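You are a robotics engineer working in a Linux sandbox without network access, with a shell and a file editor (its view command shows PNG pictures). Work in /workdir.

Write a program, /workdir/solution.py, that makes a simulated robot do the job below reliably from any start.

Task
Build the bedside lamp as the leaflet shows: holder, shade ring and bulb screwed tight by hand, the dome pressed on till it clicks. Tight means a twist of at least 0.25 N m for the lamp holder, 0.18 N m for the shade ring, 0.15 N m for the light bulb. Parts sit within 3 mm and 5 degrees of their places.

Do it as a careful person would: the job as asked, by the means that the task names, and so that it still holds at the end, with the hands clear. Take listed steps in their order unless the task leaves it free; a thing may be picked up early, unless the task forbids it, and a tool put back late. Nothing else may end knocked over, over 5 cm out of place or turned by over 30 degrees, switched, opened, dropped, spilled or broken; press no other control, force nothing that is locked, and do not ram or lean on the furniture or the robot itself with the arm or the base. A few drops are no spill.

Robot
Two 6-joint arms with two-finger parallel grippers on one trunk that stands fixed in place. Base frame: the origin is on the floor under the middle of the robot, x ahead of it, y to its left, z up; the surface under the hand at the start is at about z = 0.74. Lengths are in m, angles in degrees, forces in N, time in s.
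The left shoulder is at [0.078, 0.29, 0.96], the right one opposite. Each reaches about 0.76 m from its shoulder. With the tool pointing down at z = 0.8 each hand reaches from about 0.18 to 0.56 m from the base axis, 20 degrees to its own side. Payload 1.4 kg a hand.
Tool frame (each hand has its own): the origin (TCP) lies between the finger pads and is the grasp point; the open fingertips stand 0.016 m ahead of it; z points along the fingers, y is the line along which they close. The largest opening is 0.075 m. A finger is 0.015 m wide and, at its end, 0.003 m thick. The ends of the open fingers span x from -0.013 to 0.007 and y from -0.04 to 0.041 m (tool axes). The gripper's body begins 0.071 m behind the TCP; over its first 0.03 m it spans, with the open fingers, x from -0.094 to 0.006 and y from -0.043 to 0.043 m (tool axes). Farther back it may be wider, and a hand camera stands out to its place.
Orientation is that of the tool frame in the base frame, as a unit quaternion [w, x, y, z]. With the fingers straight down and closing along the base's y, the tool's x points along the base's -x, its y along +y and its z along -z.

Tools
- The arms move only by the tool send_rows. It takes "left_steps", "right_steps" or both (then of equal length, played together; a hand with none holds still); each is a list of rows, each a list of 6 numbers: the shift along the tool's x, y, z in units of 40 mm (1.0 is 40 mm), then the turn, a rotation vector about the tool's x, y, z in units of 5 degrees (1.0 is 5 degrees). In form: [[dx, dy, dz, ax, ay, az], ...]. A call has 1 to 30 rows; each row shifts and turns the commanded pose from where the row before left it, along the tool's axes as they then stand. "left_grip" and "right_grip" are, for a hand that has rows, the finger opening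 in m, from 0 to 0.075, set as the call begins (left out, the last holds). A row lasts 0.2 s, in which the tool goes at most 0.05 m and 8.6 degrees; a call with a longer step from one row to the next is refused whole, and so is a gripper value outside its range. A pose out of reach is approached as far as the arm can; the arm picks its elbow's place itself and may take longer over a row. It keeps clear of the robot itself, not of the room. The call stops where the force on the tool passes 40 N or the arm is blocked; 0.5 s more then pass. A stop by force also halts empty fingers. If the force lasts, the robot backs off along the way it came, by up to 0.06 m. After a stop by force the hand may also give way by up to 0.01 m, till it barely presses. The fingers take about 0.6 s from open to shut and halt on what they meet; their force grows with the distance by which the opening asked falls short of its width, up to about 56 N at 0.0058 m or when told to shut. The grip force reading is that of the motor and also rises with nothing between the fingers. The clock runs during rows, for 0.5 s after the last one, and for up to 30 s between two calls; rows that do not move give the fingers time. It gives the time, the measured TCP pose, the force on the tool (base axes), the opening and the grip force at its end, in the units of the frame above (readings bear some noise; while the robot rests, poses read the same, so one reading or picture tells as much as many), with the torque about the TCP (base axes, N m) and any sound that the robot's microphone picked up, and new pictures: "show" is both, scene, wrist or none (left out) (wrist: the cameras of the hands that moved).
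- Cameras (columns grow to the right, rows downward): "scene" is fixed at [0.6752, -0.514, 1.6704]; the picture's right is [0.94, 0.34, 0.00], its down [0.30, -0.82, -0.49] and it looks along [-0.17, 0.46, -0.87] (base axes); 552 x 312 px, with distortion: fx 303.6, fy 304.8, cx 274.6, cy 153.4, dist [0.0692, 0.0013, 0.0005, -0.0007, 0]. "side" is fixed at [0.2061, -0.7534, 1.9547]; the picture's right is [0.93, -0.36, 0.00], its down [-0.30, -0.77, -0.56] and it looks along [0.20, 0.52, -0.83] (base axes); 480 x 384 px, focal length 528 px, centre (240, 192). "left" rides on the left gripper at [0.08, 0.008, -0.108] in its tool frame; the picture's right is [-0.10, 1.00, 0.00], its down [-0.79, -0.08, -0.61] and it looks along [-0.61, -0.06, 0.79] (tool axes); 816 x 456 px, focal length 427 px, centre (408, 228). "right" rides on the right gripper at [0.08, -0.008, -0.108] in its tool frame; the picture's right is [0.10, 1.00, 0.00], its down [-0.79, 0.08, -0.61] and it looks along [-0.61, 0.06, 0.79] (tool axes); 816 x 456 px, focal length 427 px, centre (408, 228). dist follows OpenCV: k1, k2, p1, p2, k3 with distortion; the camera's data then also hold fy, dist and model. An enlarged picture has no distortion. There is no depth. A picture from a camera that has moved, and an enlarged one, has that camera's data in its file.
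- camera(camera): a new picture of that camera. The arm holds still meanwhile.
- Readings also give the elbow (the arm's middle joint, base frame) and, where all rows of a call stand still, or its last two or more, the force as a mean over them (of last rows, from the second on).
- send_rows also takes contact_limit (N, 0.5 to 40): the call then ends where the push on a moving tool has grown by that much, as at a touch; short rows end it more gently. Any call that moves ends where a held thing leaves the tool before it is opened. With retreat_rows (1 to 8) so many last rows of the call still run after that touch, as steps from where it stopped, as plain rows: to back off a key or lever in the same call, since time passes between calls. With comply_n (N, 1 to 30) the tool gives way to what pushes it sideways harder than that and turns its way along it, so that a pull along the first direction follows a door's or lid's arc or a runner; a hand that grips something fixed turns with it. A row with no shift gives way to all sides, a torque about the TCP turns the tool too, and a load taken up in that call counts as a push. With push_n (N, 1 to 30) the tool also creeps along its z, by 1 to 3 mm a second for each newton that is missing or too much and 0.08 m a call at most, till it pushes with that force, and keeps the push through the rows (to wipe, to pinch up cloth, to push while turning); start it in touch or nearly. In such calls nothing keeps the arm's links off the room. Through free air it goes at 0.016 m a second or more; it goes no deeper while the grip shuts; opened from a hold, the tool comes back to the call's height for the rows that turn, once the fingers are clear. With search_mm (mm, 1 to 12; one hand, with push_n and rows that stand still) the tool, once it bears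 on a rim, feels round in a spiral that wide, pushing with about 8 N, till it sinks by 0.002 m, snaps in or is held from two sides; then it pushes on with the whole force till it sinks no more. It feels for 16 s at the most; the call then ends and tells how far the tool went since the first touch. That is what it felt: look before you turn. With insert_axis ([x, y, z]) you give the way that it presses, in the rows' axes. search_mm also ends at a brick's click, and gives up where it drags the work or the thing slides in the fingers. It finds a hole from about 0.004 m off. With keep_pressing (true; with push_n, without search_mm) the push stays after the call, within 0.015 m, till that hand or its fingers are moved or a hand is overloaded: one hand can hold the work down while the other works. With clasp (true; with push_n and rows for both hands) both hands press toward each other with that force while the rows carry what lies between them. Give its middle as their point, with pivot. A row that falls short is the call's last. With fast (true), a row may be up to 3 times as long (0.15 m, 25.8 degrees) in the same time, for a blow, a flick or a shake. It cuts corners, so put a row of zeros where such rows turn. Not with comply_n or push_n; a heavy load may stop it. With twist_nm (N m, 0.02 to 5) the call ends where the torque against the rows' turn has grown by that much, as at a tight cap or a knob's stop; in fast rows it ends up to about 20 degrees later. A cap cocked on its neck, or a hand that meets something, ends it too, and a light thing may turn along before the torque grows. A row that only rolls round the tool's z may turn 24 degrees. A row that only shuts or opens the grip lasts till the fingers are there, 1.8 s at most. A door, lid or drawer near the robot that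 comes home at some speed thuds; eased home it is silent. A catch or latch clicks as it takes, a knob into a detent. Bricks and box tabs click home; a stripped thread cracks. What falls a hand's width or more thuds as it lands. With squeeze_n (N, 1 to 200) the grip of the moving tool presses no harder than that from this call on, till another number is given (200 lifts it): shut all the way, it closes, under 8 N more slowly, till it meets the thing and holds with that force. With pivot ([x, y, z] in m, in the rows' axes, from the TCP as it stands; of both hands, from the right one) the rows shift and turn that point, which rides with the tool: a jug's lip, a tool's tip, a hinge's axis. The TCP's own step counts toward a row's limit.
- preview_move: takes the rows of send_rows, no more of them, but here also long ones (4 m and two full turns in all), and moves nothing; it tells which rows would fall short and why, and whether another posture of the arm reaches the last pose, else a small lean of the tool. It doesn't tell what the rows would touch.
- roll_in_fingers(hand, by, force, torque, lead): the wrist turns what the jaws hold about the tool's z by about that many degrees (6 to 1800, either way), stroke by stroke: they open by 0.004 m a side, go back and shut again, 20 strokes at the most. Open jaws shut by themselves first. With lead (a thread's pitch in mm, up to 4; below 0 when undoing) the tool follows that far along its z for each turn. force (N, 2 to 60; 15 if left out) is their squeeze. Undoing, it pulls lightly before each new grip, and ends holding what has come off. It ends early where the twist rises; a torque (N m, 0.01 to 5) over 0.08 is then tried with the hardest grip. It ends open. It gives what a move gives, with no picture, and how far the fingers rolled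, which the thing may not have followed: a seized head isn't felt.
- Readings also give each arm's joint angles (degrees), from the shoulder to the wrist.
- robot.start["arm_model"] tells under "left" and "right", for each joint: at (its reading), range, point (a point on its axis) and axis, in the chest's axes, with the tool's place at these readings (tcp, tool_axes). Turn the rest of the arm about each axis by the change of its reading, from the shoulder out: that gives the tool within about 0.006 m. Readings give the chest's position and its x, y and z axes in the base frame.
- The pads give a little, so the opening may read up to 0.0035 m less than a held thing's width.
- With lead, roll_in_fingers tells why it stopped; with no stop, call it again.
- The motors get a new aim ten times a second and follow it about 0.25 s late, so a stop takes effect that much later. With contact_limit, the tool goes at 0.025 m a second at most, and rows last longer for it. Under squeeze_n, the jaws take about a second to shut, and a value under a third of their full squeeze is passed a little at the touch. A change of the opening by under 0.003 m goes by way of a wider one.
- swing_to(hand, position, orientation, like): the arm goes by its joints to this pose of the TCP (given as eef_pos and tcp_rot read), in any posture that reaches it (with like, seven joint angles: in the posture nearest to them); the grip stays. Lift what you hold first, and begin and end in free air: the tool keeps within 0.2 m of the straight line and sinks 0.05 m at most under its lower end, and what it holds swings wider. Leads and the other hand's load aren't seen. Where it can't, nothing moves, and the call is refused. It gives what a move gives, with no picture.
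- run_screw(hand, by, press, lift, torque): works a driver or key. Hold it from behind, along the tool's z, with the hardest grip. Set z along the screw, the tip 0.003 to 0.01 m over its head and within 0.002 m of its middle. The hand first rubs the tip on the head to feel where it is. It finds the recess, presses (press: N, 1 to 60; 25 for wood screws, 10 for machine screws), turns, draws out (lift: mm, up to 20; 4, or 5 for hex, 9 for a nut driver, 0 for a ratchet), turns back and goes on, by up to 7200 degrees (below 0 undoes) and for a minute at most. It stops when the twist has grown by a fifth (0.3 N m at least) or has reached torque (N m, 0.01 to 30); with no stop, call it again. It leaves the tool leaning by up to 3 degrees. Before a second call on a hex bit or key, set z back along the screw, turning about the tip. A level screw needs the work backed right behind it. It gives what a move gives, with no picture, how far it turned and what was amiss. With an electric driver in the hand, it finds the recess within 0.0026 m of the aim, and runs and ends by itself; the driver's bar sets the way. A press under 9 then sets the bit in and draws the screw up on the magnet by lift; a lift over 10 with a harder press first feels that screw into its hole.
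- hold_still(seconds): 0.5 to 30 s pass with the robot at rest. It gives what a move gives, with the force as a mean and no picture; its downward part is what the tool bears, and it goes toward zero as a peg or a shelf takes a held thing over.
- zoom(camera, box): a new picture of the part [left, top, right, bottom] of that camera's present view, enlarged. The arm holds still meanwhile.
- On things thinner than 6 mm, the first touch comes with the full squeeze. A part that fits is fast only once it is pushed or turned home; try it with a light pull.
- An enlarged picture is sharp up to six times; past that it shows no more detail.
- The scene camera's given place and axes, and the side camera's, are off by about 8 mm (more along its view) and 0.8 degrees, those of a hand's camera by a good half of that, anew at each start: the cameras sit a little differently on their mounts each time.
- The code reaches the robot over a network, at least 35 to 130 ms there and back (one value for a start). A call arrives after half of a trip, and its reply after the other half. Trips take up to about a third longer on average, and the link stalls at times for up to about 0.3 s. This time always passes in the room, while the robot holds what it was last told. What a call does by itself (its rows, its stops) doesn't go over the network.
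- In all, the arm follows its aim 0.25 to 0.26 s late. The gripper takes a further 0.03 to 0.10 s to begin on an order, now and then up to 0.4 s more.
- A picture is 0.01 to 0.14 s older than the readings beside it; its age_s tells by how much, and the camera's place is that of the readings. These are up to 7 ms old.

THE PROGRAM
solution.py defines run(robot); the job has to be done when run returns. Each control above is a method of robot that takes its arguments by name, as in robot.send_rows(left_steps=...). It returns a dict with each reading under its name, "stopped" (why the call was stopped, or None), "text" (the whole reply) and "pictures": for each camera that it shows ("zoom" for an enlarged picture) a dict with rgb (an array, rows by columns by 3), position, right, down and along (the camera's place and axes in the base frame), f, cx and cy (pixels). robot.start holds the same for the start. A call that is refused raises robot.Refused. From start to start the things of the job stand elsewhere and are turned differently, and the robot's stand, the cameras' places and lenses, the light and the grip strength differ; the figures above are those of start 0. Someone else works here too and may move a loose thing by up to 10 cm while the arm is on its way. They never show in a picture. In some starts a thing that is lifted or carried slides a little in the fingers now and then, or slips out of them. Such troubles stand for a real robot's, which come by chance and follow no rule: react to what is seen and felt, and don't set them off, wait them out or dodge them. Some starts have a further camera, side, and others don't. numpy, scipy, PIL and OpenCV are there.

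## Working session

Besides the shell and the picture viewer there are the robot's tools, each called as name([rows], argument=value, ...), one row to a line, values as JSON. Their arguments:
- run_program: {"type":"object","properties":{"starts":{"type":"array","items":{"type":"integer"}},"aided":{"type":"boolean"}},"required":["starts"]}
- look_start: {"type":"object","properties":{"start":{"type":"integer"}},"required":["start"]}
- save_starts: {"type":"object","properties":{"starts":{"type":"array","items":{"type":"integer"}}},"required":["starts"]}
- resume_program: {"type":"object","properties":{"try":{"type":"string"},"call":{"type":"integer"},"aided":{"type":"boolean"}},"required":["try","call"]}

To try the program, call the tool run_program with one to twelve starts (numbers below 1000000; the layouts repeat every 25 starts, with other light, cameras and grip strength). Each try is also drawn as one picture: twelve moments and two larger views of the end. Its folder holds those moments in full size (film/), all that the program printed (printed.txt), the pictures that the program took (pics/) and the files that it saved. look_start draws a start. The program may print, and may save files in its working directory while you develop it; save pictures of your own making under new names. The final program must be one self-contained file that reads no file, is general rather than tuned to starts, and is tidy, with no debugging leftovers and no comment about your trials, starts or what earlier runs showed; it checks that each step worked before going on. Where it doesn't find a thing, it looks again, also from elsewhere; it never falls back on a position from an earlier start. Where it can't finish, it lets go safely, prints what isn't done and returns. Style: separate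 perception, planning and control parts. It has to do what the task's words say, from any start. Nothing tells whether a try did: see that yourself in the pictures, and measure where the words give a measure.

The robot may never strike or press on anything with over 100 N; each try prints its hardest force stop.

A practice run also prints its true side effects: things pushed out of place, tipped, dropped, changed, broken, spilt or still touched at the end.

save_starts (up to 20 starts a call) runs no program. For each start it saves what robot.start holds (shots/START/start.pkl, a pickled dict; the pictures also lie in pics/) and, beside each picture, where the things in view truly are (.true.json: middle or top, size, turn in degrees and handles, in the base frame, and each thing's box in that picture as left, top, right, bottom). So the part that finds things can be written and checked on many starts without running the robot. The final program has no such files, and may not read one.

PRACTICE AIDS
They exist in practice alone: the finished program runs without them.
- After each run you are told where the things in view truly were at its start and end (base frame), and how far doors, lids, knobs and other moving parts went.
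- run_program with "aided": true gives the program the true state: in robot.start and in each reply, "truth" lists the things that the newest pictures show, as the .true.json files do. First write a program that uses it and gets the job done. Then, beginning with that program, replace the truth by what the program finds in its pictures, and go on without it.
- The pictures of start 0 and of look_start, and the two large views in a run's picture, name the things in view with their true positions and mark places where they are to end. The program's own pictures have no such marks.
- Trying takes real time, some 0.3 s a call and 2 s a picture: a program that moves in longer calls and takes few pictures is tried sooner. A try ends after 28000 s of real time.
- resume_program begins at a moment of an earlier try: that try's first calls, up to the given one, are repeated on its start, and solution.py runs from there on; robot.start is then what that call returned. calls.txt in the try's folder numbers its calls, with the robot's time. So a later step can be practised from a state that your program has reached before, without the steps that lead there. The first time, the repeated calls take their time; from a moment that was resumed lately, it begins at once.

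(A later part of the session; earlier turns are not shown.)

run_program(starts=[14,5,18,12,20,24], aided=true)

```text
start 14: the program crashed; ended at 223 s after 134 calls; force stops 0; side effects: lamp cover is still touched; picture: runs/035_start14/film.png
truly, at the start (base frame, m): lamp foot middle [0.457, -0.085, 0.811], turned -91.0 degrees; foot cover middle [0.304, -0.103, 0.757], turned 96.0 degrees; brass collar middle [0.29, 0.302, 0.745], turned 76.0 degrees; wooden sleeve middle [0.462, 0.179, 0.76], turned -82.0 degrees; green bead middle [0.583, -0.153, 0.752], turned 111.0 degrees; brass collar middle [0.511, 0.118, 0.745], turned 139.0 degrees; dark spacer middle [0.568, 0.221, 0.745], turned -59.0 degrees; lamp shade middle [0.565, -0.341, 0.76], turned -139.0 degrees; lamp holder middle [0.318, -0.218, 0.762], turned -82.0 degrees; shade ring middle [0.399, -0.233, 0.748], turned 180.0 degrees; light bulb middle [0.287, -0.3, 0.783], turned -115.0 degrees; opal dome middle [0.37, -0.527, 0.778], turned -6.0 degrees; bulb stand middle [0.287, -0.3, 0.751], turned -115.0 degrees
truly, at the end (base frame, m): lamp foot middle [0.457, -0.086, 0.811], turned -91.0 degrees; foot cover middle [0.452, -0.087, 0.883], turned 108.0 degrees; brass collar middle [0.29, 0.302, 0.745], turned 76.0 degrees; wooden sleeve middle [0.462, 0.179, 0.76], turned -82.0 degrees; green bead middle [0.583, -0.153, 0.752], turned 111.0 degrees; brass collar middle [0.511, 0.118, 0.745], turned 139.0 degrees; dark spacer middle [0.568, 0.221, 0.745], turned -59.0 degrees; lamp shade middle [0.565, -0.341, 0.76], turned -139.0 degrees; lamp holder middle [0.318, -0.218, 0.762], turned -82.0 degrees; shade ring middle [0.399, -0.233, 0.748], turned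 180.0 degrees; light bulb middle [0.287, -0.3, 0.783], turned -115.0 degrees; opal dome middle [0.37, -0.527, 0.778], turned -6.0 degrees; bulb stand middle [0.287, -0.3, 0.751], turned -115.0 degrees; leaflet middle [0.812, -0.148, 0.873], turned -88.0 degrees
, 0.8] M [0.06, 0.03, -0.04] gap 0.025 
  inhand [0. 0. 0.] [-0.  0.  0.] sup 0.95 270 gap 25.0
    view own [ 1.  -0.9  3.2] sup 0.95 270 0.0 0 tilt [ 0.4 -0.2] => [ 1.  -0.9  3.2] +- [0.3 0.5 0.6] true [-5.  -2.   1.5]
    view obs [ 1.1 -0.9  3.2] sup 0.89 210 0.36 14 tilt [ 0.8 -1.1] => [ 1.  -0.9  3.2] +- [0.3 0.5 0.6] true [-5.  -2.   1.5]
    view obs [ 0.9 -1.2  3.2] sup 0.92 228 1.0 20 tilt [ 1.3 -1.2] => [ 1.  -1.1  3.2] +- [0.3 0.2 0.6] true [-6.  -2.  -0.5]
  sunk [ 0.8 -0.7 -1.3] t 197.8 F [-3.4, 3.0, 1.8] M [0.01, 0.04, 0.01] gap 0.025 
  inhand [ 0. -0. -0.] [-0. -0.  0.] sup 0.94 269 gap 25.0
    view own [ 0.8 -0.7 -1.3] sup 0.94 269 0.0 0 tilt [ 0.7 -0.4] => [ 0.8 -0.7 -1.3] +- [0.4 0.3 0.6] true [-6.  -2.  -3.5]
    view obs [ 0.7 -1.2 -1.3] sup 0.92 220 0.95 20 tilt [ 1.5 -1.3] => [ 0.8 -1.  -1.3] +- [0.4 0.2 0.6] true [-6.  -2.  -3.5]
  settled 0.87 t 205.9 F [2.7, -2.0, -1.1] M [0.07, 0.01, 0.01] gap 0.025 
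  inhand [ 0.  0. -0.] [-0. -0.  0.] sup 0.95 268 gap 25.0
    view own [ 0.3 -0.7  5.6] sup 0.95 268 0.0 0 tilt [ 0.1 -0.3] => [ 0.3 -0.7  5.6] +- [0.4 0.3 0.6] true [-6.  -1.   2.5]
    view obs [ 0.1 -0.5  5.6] sup 0.92 217 1.0 22 tilt [ 0.9 -1.5] => [ 0.3 -0.6  5.6] +- [0.4 0.2 0.5] true [-6.  -1.   2.5]
  sunk [ 0.9 -0.  -1.1] t 211.5 F [-3.9, 4.3, 1.5] M [-0.04, 0.01, 0.03] gap 0.025 
  inhand [-0. -0.  0.] [-0. -0.  0.] sup 0.94 269 gap 25.0
    view own [ 0.9 -0.  -1.1] sup 0.94 269 0.0 0 tilt [ 0.4 -0.8] => [ 0.9 -0.  -1.1] +- [0.5 0.3 0.6] true [-6.  -1.  -3.5]
    view obs [ 0.8 -0.5 -1.1] sup 0.95 218 1.0 20 tilt [ 1.2 -1.8] => [ 1.  -0.3 -1.1] +- [0.5 0.2 0.5] true [-6.  -1.  -3.5]
    view obs [ 3.  -0.3 -1.2] sup 0.9 226 0.45 11 tilt [ 0.7 -2. ] => [ 2.5 -0.2 -1.2] +- [0.2 0.2 0.5] true [-5.  -1.  -3.5]
real 218.03 cpu 24.19 {'send_rows': array([ 88. , 157.9]), 'camera': array([28. , 21.8]), 'zoom': array([18. , 12.6])}
Traceback (most recent call last):
  File "solution.py", line 1588, in run
    for step in STEPS[:6]: job.slide_on(step)
                           ~~~~~~~~~~~~^^^^^^
  File "solution.py", line 1459, in slide_on
    mouth = self.lead_in(hand, step)
  File "solution.py", line 1454, in lead_in
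    raise Trouble("the %s did not go on" % step.name)
<run_path>.Trouble: the cover did not go on

start 5: the program crashed; ended at 88 s after 33 calls; force stops 0; side effects: none; picture: runs/035_start5/film.png
truly, at the start (base frame, m): lamp foot middle [0.459, -0.064, 0.811], turned -32.0 degrees; foot cover middle [0.46, 0.13, 0.757], turned 94.0 degrees; brass collar middle [0.724, 0.156, 0.745], turned -14.0 degrees; wooden sleeve middle [0.641, 0.241, 0.76], turned 117.0 degrees; green bead middle [0.658, -0.093, 0.752], turned 37.0 degrees; brass collar middle [0.596, 0.03, 0.745], turned 162.0 degrees; dark spacer middle [0.469, 0.261, 0.745], turned -170.0 degrees; lamp shade middle [0.649, -0.265, 0.76], turned 83.0 degrees; lamp holder middle [0.377, -0.224, 0.762], turned -83.0 degrees; shade ring middle [0.452, -0.328, 0.748], turned 16.0 degrees; light bulb middle [0.484, -0.204, 0.783], turned -99.0 degrees; opal dome middle [0.466, -0.506, 0.778], turned 38.0 degrees; bulb stand middle [0.484, -0.204, 0.751], turned -99.0 degrees
truly, at the end (base frame, m): lamp foot middle [0.459, -0.064, 0.811], turned -32.0 degrees; foot cover middle [0.46, 0.13, 0.757], turned 94.0 degrees; brass collar middle [0.724, 0.156, 0.745], turned -14.0 degrees; wooden sleeve middle [0.641, 0.241, 0.76], turned 117.0 degrees; green bead middle [0.658, -0.093, 0.752], turned 37.0 degrees; brass collar middle [0.596, 0.03, 0.745], turned 162.0 degrees; dark spacer middle [0.469, 0.261, 0.745], turned -170.0 degrees; lamp shade middle [0.649, -0.265, 0.76], turned 83.0 degrees; lamp holder middle [0.377, -0.224, 0.762], turned -83.0 degrees; shade ring middle [0.452, -0.328, 0.748], turned 16.0 degrees; light bulb middle [0.484, -0.204, 0.783],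 turned -99.0 degrees; opal dome middle [0.466, -0.506, 0.778], turned 38.0 degrees; bulb stand middle [0.484, -0.204, 0.751], turned -99.0 degrees
left fingers 0.93 [ 0.1 -0.1 -0.  -0.2  2.2  2.1] [ 0.9 -2.8  3.4 -0.1 -0.5  4.5]
right fingers 0.92 [0.7 0.2 0.3 4.  1.7 1.5] [17.4 -2.7  1.   0.2  2.6  7.2]
RECOUNT right [-4.8 -5.3  2.8  4.  -0.3 -0.1]
RECOUNT right [-4.8 -5.3  2.8  3.7 -0.3 -0.1]
RECOUNT right [-4.8 -5.3  2.7  3.7 -0.3 -0.1]
PICK cover right cost 0.0 q [48.5 44.2 87.2  2.2 89.1 -0.7] local [5.8 5.8 0.3] sup 0.45 251
real 88.15 cpu 18.46 {'send_rows': array([20. , 44.1]), 'camera': array([13. , 10.5])}
Traceback (most recent call last):
  File "solution.py", line 1588, in run
    for step in STEPS[:6]: job.slide_on(step)
                           ~~~~~~~~~~~~^^^^^^
  File "solution.py", line 1458, in slide_on
    hand = self.pick_for(step)
  File "solution.py", line 1480, in pick_for
    return self.pick([thing for thing in self.loose if thing.name == step.name], step, stops)
           ~~~~~~~~~^^^^^^^^^^^^^^^^^^^^^^^^^^^^^^^^^^^^^^^^^^^^^^^^^^^^^^^^^^^^^^^^^^^^^^^^^
  File "solution.py", line 1361, in pick
    seen = self.reach_for(hand, thing, grasp, spin)
  File "solution.py", line 1331, in reach_for
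    raise Trouble("the %s is not where it was" % thing.name)
<run_path>.Trouble: the cover is not where it was

start 18: the program crashed; ended at 340 s after 196 calls; force stops 0; side effects: none; picture: runs/035_start18/film.png
truly, at the start (base frame, m): lamp foot middle [0.459, 0.172, 0.811], turned 165.0 degrees; foot cover middle [0.467, -0.055, 0.757], turned -159.0 degrees; brass collar middle [0.308, 0.157, 0.745], turned 153.0 degrees; wooden sleeve middle [0.585, 0.059, 0.76], turned -72.0 degrees; green bead middle [0.735, 0.109, 0.752], turned 76.0 degrees; brass collar middle [0.577, 0.214, 0.745], turned -57.0 degrees; dark spacer middle [0.628, 0.293, 0.745], turned 168.0 degrees; lamp shade middle [0.626, -0.358, 0.76], turned -25.0 degrees; lamp holder middle [0.384, -0.189, 0.762], turned 64.0 degrees; shade ring middle [0.534, -0.2, 0.748], turned -41.0 degrees; light bulb middle [0.382, -0.323, 0.783], turned -83.0 degrees; opal dome middle [0.435, -0.457, 0.778], turned 9.0 degrees; bulb stand middle [0.382, -0.323, 0.751], turned -83.0 degrees
truly, at the end (base frame, m): lamp foot middle [0.459, 0.172, 0.811], turned 165.0 degrees; foot cover middle [0.46, 0.172, 0.759], turned -135.0 degrees; brass collar middle [0.308, 0.157, 0.745], turned 153.0 degrees; wooden sleeve middle [0.46, 0.172, 0.807], turned -72.0 degrees; green bead middle [0.735, 0.109, 0.752], turned 76.0 degrees; brass collar middle [0.459, 0.172, 0.781], turned -67.0 degrees; dark spacer middle [0.628, 0.293, 0.745], turned 168.0 degrees; lamp shade middle [0.626, -0.358, 0.76], turned -25.0 degrees; lamp holder middle [0.384, -0.189, 0.762], turned 64.0 degrees; shade ring middle [0.534, -0.2, 0.748], turned -41.0 degrees; light bulb middle [0.382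, -0.323, 0.783], turned -83.0 degrees; opal dome middle [0.435, -0.457, 0.778], turned 9.0 degrees; leaflet middle [0.853, -0.202, 0.873], turned -91.0 degrees; bulb stand middle [0.382, -0.323, 0.751], turned -83.0 degrees
2] => [ 0.7 -0.9 23.6] +- [1.5 0.8 1.2] true [-2.  0. 24.]
    view obs [-2.1  0.  26.6] sup 0.89 66 0.57 56 tilt [-1.1 -0.1] => [-1.9  0.5 26.3] +- [0.2 0.2 0.2] true [-2.  1. 24.]
  settled 0.6 t 318.9 F [2.5, -0.9, -0.2] M [0.01, -0.04, 0.03] gap 0.0229 
  inhand [-0.1  0.   0.1] [-0.  0.  0.] sup 0.85 127 gap 22.9
    view own [ 0.5 -0.1  6.4] sup 0.85 127 0.95 87 tilt [-0.1  0.3] => [ 0.8 -0.2  6.4] +- [0.4 0.3 0.3] true [1. 0. 5.]
    view obs [ 1.2 -0.2  8. ] sup 0.64 74 0.83 59 tilt [-0.4  0.5] => [ 0.9 -0.1  7.1] +- [0.2 0.2 0.2] true [1. 0. 5.]
  sunk [-1.5  0.7 -5.9] t 323.1 F [-2.5, 0.2, -0.7] M [0.0, -0.01, -0.03] gap 0.0229 
  inhand [-0.2 -0.   0.2] [-0.1  1.1  0. ] sup 0.89 131 gap 22.9
    view own [-1.3  0.7 -6.1] sup 0.89 131 0.82 113 tilt [ 2.5 -0.9] => [-1.5  0.8 -5.9] +- [0.3 0.2 0.3] true [ 0.  0. -7.]
    view obs [-0.8  0.4 -5.9] sup 0.66 67 0.93 27 tilt [ 2.3 -0.7] => [-1.   0.5 -6.1] +- [0.2 0.2 0.3] true [ 0.  0. -7.]
  down [-0.6  0.1 -0.8] t 325.8 F [-0.5, 0.2, 2.2] M [0.05, 0.07, -0.01] gap 0.0229 
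  down [-1.2  0.9 -0.3] t 327.9 F [-0.9, -0.1, 2.0] M [0.03, 0.08, -0.03] gap 0.0229 
  down [-2.3  0.6 -0.8] t 330.1 F [-0.7, 0.4, 3.0] M [0.09, 0.0, -0.01] gap 0.0229 
  drop 1.0
SEAT sleeve [-0.1  0.1 -0.6] 0.94 0.81 foot [459. 172. 740.] tilt 0 yaw 165.0; sleeve [460. 172. 787.] tilt 0 yaw -72.0
PICK bead left cost 1.8 q [18.5 70.9 41.5 18.  97.1  3.3] local [ 2.7 -1.7  0.1] sup 0.43 97
real 330.39 cpu 32.44 {'send_rows': array([133. , 236.8]), 'camera': array([41. , 30.7]), 'zoom': array([22. , 17.1])}
Traceback (most recent call last):
  File "solution.py", line 1588, in run
    for step in STEPS[:6]: job.slide_on(step)
                           ~~~~~~~~~~~~^^^^^^
  File "solution.py", line 1458, in slide_on
    hand = self.pick_for(step)
  File "solution.py", line 1480, in pick_for
    return self.pick([thing for thing in self.loose if thing.name == step.name], step, stops)
           ~~~~~~~~~^^^^^^^^^^^^^^^^^^^^^^^^^^^^^^^^^^^^^^^^^^^^^^^^^^^^^^^^^^^^^^^^^^^^^^^^^
  File "solution.py", line 1361, in pick
    seen = self.reach_for(hand, thing, grasp, spin)
  File "solution.py", line 1331, in reach_for
    raise Trouble("the %s is not where it was" % thing.name)
<run_path>.Trouble: the bead is not where it was

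start 12: the program crashed; ended at 422 s after 249 calls; force stops 0; side effects: lamp shade is still touched; picture: runs/035_start12/film.png
truly, at the start (base frame, m): lamp foot middle [0.501, -0.183, 0.811], turned 108.0 degrees; foot cover middle [0.367, 0.0, 0.757], turned -109.0 degrees; brass collar middle [0.313, 0.173, 0.745], turned -75.0 degrees; wooden sleeve middle [0.524, -0.002, 0.76], turned 44.0 degrees; green bead middle [0.622, -0.1, 0.752], turned 52.0 degrees; brass collar middle [0.451, 0.158, 0.745], turned 85.0 degrees; dark spacer middle [0.602, 0.13, 0.745], turned -96.0 degrees; lamp shade middle [0.655, -0.389, 0.76], turned 4.0 degrees; lamp holder middle [0.337, -0.131, 0.762], turned -85.0 degrees; shade ring middle [0.479, -0.374, 0.748], turned 3.0 degrees; light bulb middle [0.365, -0.366, 0.778], turned 30.0 degrees; opal dome middle [0.424, -0.54, 0.778], turned -75.0 degrees; bulb stand middle [0.394, -0.332, 0.751], turned -99.0 degrees
truly, at the end (base frame, m): lamp foot middle [0.495, -0.183, 0.811], turned 92.0 degrees; foot cover middle [0.367, 0.0, 0.757], turned -109.0 degrees; brass collar middle [0.313, 0.173, 0.745], turned -75.0 degrees; wooden sleeve middle [0.524, -0.002, 0.76], turned 44.0 degrees; green bead middle [0.622, -0.1, 0.752], turned 52.0 degrees; brass collar middle [0.451, 0.158, 0.745], turned 85.0 degrees; dark spacer middle [0.602, 0.13, 0.745], turned -96.0 degrees; lamp shade middle [0.497, -0.182, 0.956], turned 30.0 degrees; lamp holder middle [0.495, -0.183, 0.894], turned -53.0 degrees; shade ring middle [0.479, -0.374, 0.748], turned 3.0 degrees; light bulb middle [0.365, -0.366, 0.778], turned 30.0 degrees; opal dome middle [0.424, -0.54, 0.778], turned -75.0 degrees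; bulb stand middle [0.394, -0.332, 0.751], turned -99.0 degrees; leaflet middle [0.787, -0.058, 0.873], turned -84.0 degrees
383.1 F [-4.0, -3.1, 0.2] M [0.29, 0.07, 0.4] gap 0.0353  foot [ 502. -186.  740.] tilt 0 yaw 104.0; holder [ 502. -186.  872.] tilt 0 yaw -41.0
   tight -78.7 0.48 [ 0.1  0.1 -0.1  0.   0.9  2. ] t 384.7 F [-3.6, -2.1, 0.2] M [0.17, -0.01, 0.46] gap 0.0353  
   tight -82.5 0.50 [ 0.1  0.2 -0.3  0.1  0.8  1.9] t 386.3 F [-3.4, -4.2, 0.7] M [0.18, 0.04, 0.47] gap 0.0352  foot [ 499. -186.  740.] tilt 0 yaw 99.0; holder [ 499. -186.  872.] tilt 0 yaw -47.0
   tight -86.5 0.45 [ 0.1  0.1 -0.2 -0.   0.9  1.6] t 387.9 F [-3.5, -4.2, 1.1] M [0.19, -0.03, 0.48] gap 0.0352  
   tight -90.5 0.38 [ 0.   0.1 -0.1 -0.2  1.   1.5] t 389.5 F [-5.6, -3.7, 0.3] M [0.27, -0.07, 0.44] gap 0.0352  foot [ 495. -183.  740.] tilt 0 yaw 92.0; holder [ 495. -183.  872.] tilt 0 yaw -53.0
DONE 871.84 foot [ 495. -183.  740.] tilt 0 yaw 92.0; holder [ 495. -183.  872.] tilt 0 yaw -53.0
PICK shade right cost 0.0 q [  4.4  61.   50.9  41.7 107.4 -14.1] local [ 9.  -1.4  0.1] sup 0.47 257
  near [-2.6 -0.3  3.1] 0.69 265
  at [ 0.6  0.3 -0.4] t 409.0 F [7.4, 1.2, -1.1] M [0.02, -0.04, -0.03] gap 0.0243 
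  up [ 1.6  2.5 34. ] strain [-0.1 -0.9 -0.  -0.4  0.4  0.2] t 415.6 F [8.3, 0.7, -1.0] M [0.0, 0.06, -0.06] gap 0.0025 
  inhand [-0.4  0.6 -1. ] [ 1.8 -0.2 -0.5] sup 0.63 259 gap 2.5
MATE shade [ 31.7  21.6  87.7  46.2 107.6 -12.7]
  inhand [-0.   0.2 -0.3] [-0.  0. -0.] sup 0.7 258 gap 2.5
    view own [ 1.6  1.5 22.7] sup 0.7 258 0.75 114 tilt [ 0.2 -0.6] => [ 1.4  1.5 22.9] +- [1.4 0.2 1.1] true [ 2.   1.  20.4]
real 373.81 cpu 27.61 {'send_rows': array([191. , 290.7]), 'camera': array([53. , 36.7]), 'zoom': array([5. , 3.6])}
Traceback (most recent call last):
  File "solution.py", line 1590, in run
    job.slide_on(STEPS[7])
    ~~~~~~~~~~~~^^^^^^^^^^
  File "solution.py", line 1459, in slide_on
    mouth = self.lead_in(hand, step)
  File "solution.py", line 1433, in lead_in
    self.gauge(hand, step, mouth)
    ~~~~~~~~~~^^^^^^^^^^^^^^^^^^^
  File "solution.py", line 1413, in gauge
    post = self.space(watcher).lookout(mouth.point, step.watch, mouth.doubt, self.loose, watcher.joints)
  File "solution.py", line 926, in lookout
    raise Trouble("the %s camera has no place to watch from" % self.rig.side)
<run_path>.Trouble: the left camera has no place to watch from

start 20: the program crashed; ended at 437 s after 257 calls; force stops 0; side effects: lamp shade is still touched; picture: runs/035_start20/film.png
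truly, at the start (base frame, m): lamp foot middle [0.321, -0.145, 0.811], turned 150.0 degrees; foot cover middle [0.317, 0.029, 0.757], turned 16.0 degrees; brass collar middle [0.53, 0.187, 0.745], turned -168.0 degrees; wooden sleeve middle [0.494, 0.109, 0.76], turned 138.0 degrees; green bead middle [0.541, -0.026, 0.752], turned 152.0 degrees; brass collar middle [0.521, 0.045, 0.745], turned 52.0 degrees; dark spacer middle [0.348, 0.186, 0.745], turned -177.0 degrees; lamp shade middle [0.588, -0.427, 0.76], turned -72.0 degrees; lamp holder middle [0.306, -0.273, 0.762], turned -77.0 degrees; shade ring middle [0.42, -0.397, 0.748], turned -96.0 degrees; light bulb middle [0.291, -0.355, 0.778], turned 6.0 degrees; opal dome middle [0.361, -0.597, 0.778], turned 130.0 degrees; bulb stand middle [0.31, -0.392, 0.751], turned -107.0 degrees
truly, at the end (base frame, m): lamp foot middle [0.3, -0.138, 0.811], turned 125.0 degrees; foot cover middle [0.317, 0.029, 0.757], turned 16.0 degrees; brass collar middle [0.53, 0.187, 0.745], turned -168.0 degrees; wooden sleeve middle [0.494, 0.109, 0.76], turned 138.0 degrees; green bead middle [0.541, -0.026, 0.752], turned 152.0 degrees; brass collar middle [0.521, 0.045, 0.745], turned 52.0 degrees; dark spacer middle [0.348, 0.186, 0.745], turned -177.0 degrees; lamp shade middle [0.318, -0.145, 0.96], turned -34.0 degrees; lamp holder middle [0.3, -0.138, 0.894], turned -28.0 degrees; shade ring middle [0.42, -0.397, 0.748], turned -96.0 degrees; light bulb middle [0.291, -0.355, 0.778], turned 6.0 degrees; opal dome middle [0.361, -0.597, 0.778], turned 130.0 degrees; bulb stand middle [0.31, -0.392, 0.751], turned -107.0 degrees
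 -0.03, 0.31] gap 0.0352  foot [ 307. -143.  740.] tilt 0 yaw 134.0; holder [ 307. -143.  872.] tilt 0 yaw -19.0
   tight -92.0 0.19 [-0.1  0.1 -0.1 -0.1  1.   0.6] t 387.0 F [-3.0, -3.9, 0.6] M [0.48, -0.12, 0.23] gap 0.0353  
   tight -96.7 0.28 [ 0.   0.2 -0.1 -0.   1.2  0.8] t 388.6 F [-3.7, -3.8, 0.3] M [0.47, -0.15, 0.29] gap 0.0353  foot [ 300. -138.  740.] tilt 0 yaw 125.0; holder [ 300. -138.  872.] tilt 0 yaw -28.0
DONE 871.19 foot [ 300. -138.  740.] tilt 0 yaw 125.0; holder [ 300. -138.  872.] tilt 0 yaw -28.0
PICK shade right cost 0.0 q [-27.1  54.6  62.7  43.2  71.2   4.9] local [ 2.3 -0.9 -0.5] sup 0.61 261
  near [0.6 0.6 0.1] 0.71 281
  at [ 0.  -0.5  0.3] t 409.7 F [-3.2, 1.9, 0.4] M [-0.01, -0.05, 0.03] gap 0.0242 
  up [-2.3  1.1 32.8] strain [ 0.1 -1.  -0.5 -0.2 -0.6  0.1] t 416.5 F [0.2, 1.5, -2.5] M [-0.11, 0.1, -0.03] gap 0.0027 
  inhand [-0.9 -0.1  0.1] [ 0.3  0.  -0.1] sup 0.59 251 gap 2.7
MATE shade [  7.   -3.5 117.2  48.6  70.7   0.9]
  inhand [-0.   0.2  0.5] [ 0.1 -0.2 -0.1] sup 0.6 250 gap 2.7
    view own [-0.4 -3.6 20.8] sup 0.6 250 0.33 92 tilt [-1.4  0. ] => [ 0.7 -0.  26.1] +- [3. 3. 3.] true [20.  -7.  23.4]
    view obs [-1.1  0.2 27.2] sup 0.54 235 0.47 156 tilt [-1.7  0.5] => [-0.5 -0.1 26.8] +- [1.4 0.6 0.9] true [20.  -7.  22.4]
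    view obs [ 0.6  0.  26.5] sup 0.6 243 0.24 89 tilt [-1.4  0.7] => [-0.5 -0.1 26.8] +- [1.4 0.6 0.9] true [19.  -7.  22.4]
    view obs [-0.4 -0.3 26.5] sup 0.57 175 0.28 116 tilt [-1.6  0.2] => [-0.5 -0.1 26.8] +- [1.4 0.6 0.9] true [19.  -7.  22.4]
    view obs [ 1.9 -0.  25.6] sup 0.55 198 0.25 107 tilt [-1.3 -0.2] => [-0.5 -0.1 26.8] +- [1.4 0.6 0.9] true [18.  -7.  22.4]
real 399.39 cpu 29.55 {'send_rows': array([195. , 325.9]), 'camera': array([52. , 34.9]), 'zoom': array([10. ,  6.9])}
Traceback (most recent call last):
  File "solution.py", line 1590, in run
    job.slide_on(STEPS[7])
    ~~~~~~~~~~~~^^^^^^^^^^
  File "solution.py", line 1459, in slide_on
    mouth = self.lead_in(hand, step)
  File "solution.py", line 1433, in lead_in
    self.gauge(hand, step, mouth)
    ~~~~~~~~~~^^^^^^^^^^^^^^^^^^^
  File "solution.py", line 1419, in gauge
    raise Trouble("the lamp is not seen under the %s" % step.name)
<run_path>.Trouble: the lamp is not seen under the shade

start 24: the program crashed; ended at 393 s after 223 calls; force stops 0; side effects: none; picture: runs/035_start24/film.png
truly, at the start (base frame, m): lamp foot middle [0.422, -0.104, 0.811], turned -120.0 degrees; foot cover middle [0.674, 0.262, 0.757], turned 55.0 degrees; brass collar middle [0.617, -0.044, 0.745], turned -141.0 degrees; wooden sleeve middle [0.593, -0.12, 0.76], turned 1.0 degrees; green bead middle [0.428, 0.098, 0.752], turned 151.0 degrees; brass collar middle [0.615, 0.069, 0.745], turned 34.0 degrees; dark spacer middle [0.505, 0.182, 0.745], turned 176.0 degrees; lamp shade middle [0.677, -0.348, 0.76], turned -94.0 degrees; lamp holder middle [0.404, -0.255, 0.762], turned -14.0 degrees; shade ring middle [0.52, -0.269, 0.748], turned -36.0 degrees; light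 bulb middle [0.441, -0.465, 0.759], turned 49.0 degrees; opal dome middle [0.523, -0.521, 0.778], turned -97.0 degrees; bulb stand middle [0.397, -0.399, 0.751], turned -87.0 degrees
truly, at the end (base frame, m): lamp foot middle [0.422, -0.106, 0.811], turned -123.0 degrees; foot cover middle [0.674, 0.262, 0.757], turned 55.0 degrees; brass collar middle [0.617, -0.044, 0.745], turned -141.0 degrees; wooden sleeve middle [0.593, -0.12, 0.76], turned 1.0 degrees; green bead middle [0.428, 0.098, 0.752], turned 151.0 degrees; brass collar middle [0.615, 0.069, 0.745], turned 34.0 degrees; dark spacer middle [0.505, 0.182, 0.745], turned 176.0 degrees; lamp shade middle [0.677, -0.348, 0.76], turned -94.0 degrees; lamp holder middle [0.422, -0.106, 0.894], turned 98.0 degrees; shade ring middle [0.52, -0.269, 0.748], turned -36.0 degrees; light bulb middle [0.441, -0.465, 0.759], turned 49.0 degrees; opal dome middle [0.523, -0.521, 0.778], turned -97.0 degrees; bulb stand middle [0.397, -0.399, 0.751], turned -87.0 degrees; leaflet middle [0.906, -0.109, 0.873], turned -88.0 degrees
 [ 0.  -0.1  0.1 -0.1  0.1  0.3] t 366.2 F [4.8, 2.4, 0.3] M [0.01, 0.25, 0.21] gap 0.0359  
   tight -70.2 0.25 [ 0.  -0.1  0.3 -0.4  0.3  0.8] t 367.8 F [4.3, 1.2, 0.5] M [0.07, 0.16, 0.24] gap 0.0359  foot [ 422. -105.  740.] tilt 0 yaw -122.0; holder [ 422. -105.  872.] tilt 0 yaw 113.0
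   tight -75.1 0.20 [ 0.1  0.   0.  -0.   0.3  0.9] t 369.4 F [5.0, 0.5, -0.4] M [0.04, 0.22, 0.34] gap 0.0359  
   tight -79.5 0.31 [ 0.1 -0.   0.  -0.   0.5  1.4] t 371.0 F [4.7, 0.9, -0.1] M [0.05, 0.22, 0.35] gap 0.0359  foot [ 422. -105.  740.] tilt 0 yaw -123.0; holder [ 422. -105.  872.] tilt 0 yaw 106.0
   tight -84.7 0.17 [ 0.1  0.  -0.1  0.5  0.4  0.7] t 372.6 F [5.0, 1.7, 0.4] M [0.1, 0.21, 0.22] gap 0.0357  
   tight -89.1 0.27 [-0.  -0.1  0.1  0.2  0.2  1.5] t 374.4 F [-2.3, -2.9, -0.4] M [0.16, 0.11, 0.38] gap 0.0357  foot [ 422. -106.  740.] tilt 0 yaw -123.0; holder [ 422. -106.  872.] tilt 0 yaw 104.0
   tight -93.2 0.35 [ 0.1 -0.1  0.1 -0.   0.6  1.7] t 376.1 F [-2.4, -4.4, 1.3] M [0.1, 0.15, 0.38] gap 0.0358  
   tight -97.4 0.34 [ 0.2 -0.1  0.3 -0.3  0.9  1.7] t 377.6 F [-2.6, -3.3, 1.4] M [0.15, 0.14, 0.41] gap 0.0358  foot [ 422. -106.  740.] tilt 0 yaw -123.0; holder [ 422. -106.  872.] tilt 0 yaw 98.0
DONE 871.54 foot [ 422. -106.  740.] tilt 0 yaw -123.0; holder [ 422. -106.  872.] tilt 0 yaw 98.0
RECOUNT right [-0.2  0.9 -1.6  0.1 -0.1  0.1]
PICK shade right cost 0.0 q [-18.2  63.2  46.1  42.   70.3  13.6] local [ 9.4 -1.8  0.1] sup 0.33 273
real 332.62 cpu 21.51 {'send_rows': array([172. , 261.2]), 'camera': array([47. , 32.1]), 'zoom': array([4. , 2.9])}
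Traceback (most recent call last):
  File "solution.py", line 1590, in run
    job.slide_on(STEPS[7])
    ~~~~~~~~~~~~^^^^^^^^^^
  File "solution.py", line 1458, in slide_on
    hand = self.pick_for(step)
  File "solution.py", line 1480, in pick_for
    return self.pick([thing for thing in self.loose if thing.name == step.name], step, stops)
           ~~~~~~~~~^^^^^^^^^^^^^^^^^^^^^^^^^^^^^^^^^^^^^^^^^^^^^^^^^^^^^^^^^^^^^^^^^^^^^^^^^
  File "solution.py", line 1361, in pick
    seen = self.reach_for(hand, thing, grasp, spin)
  File "solution.py", line 1331, in reach_for
    raise Trouble("the %s is not where it was" % thing.name)
<run_path>.Trouble: the shade is not where it was
```

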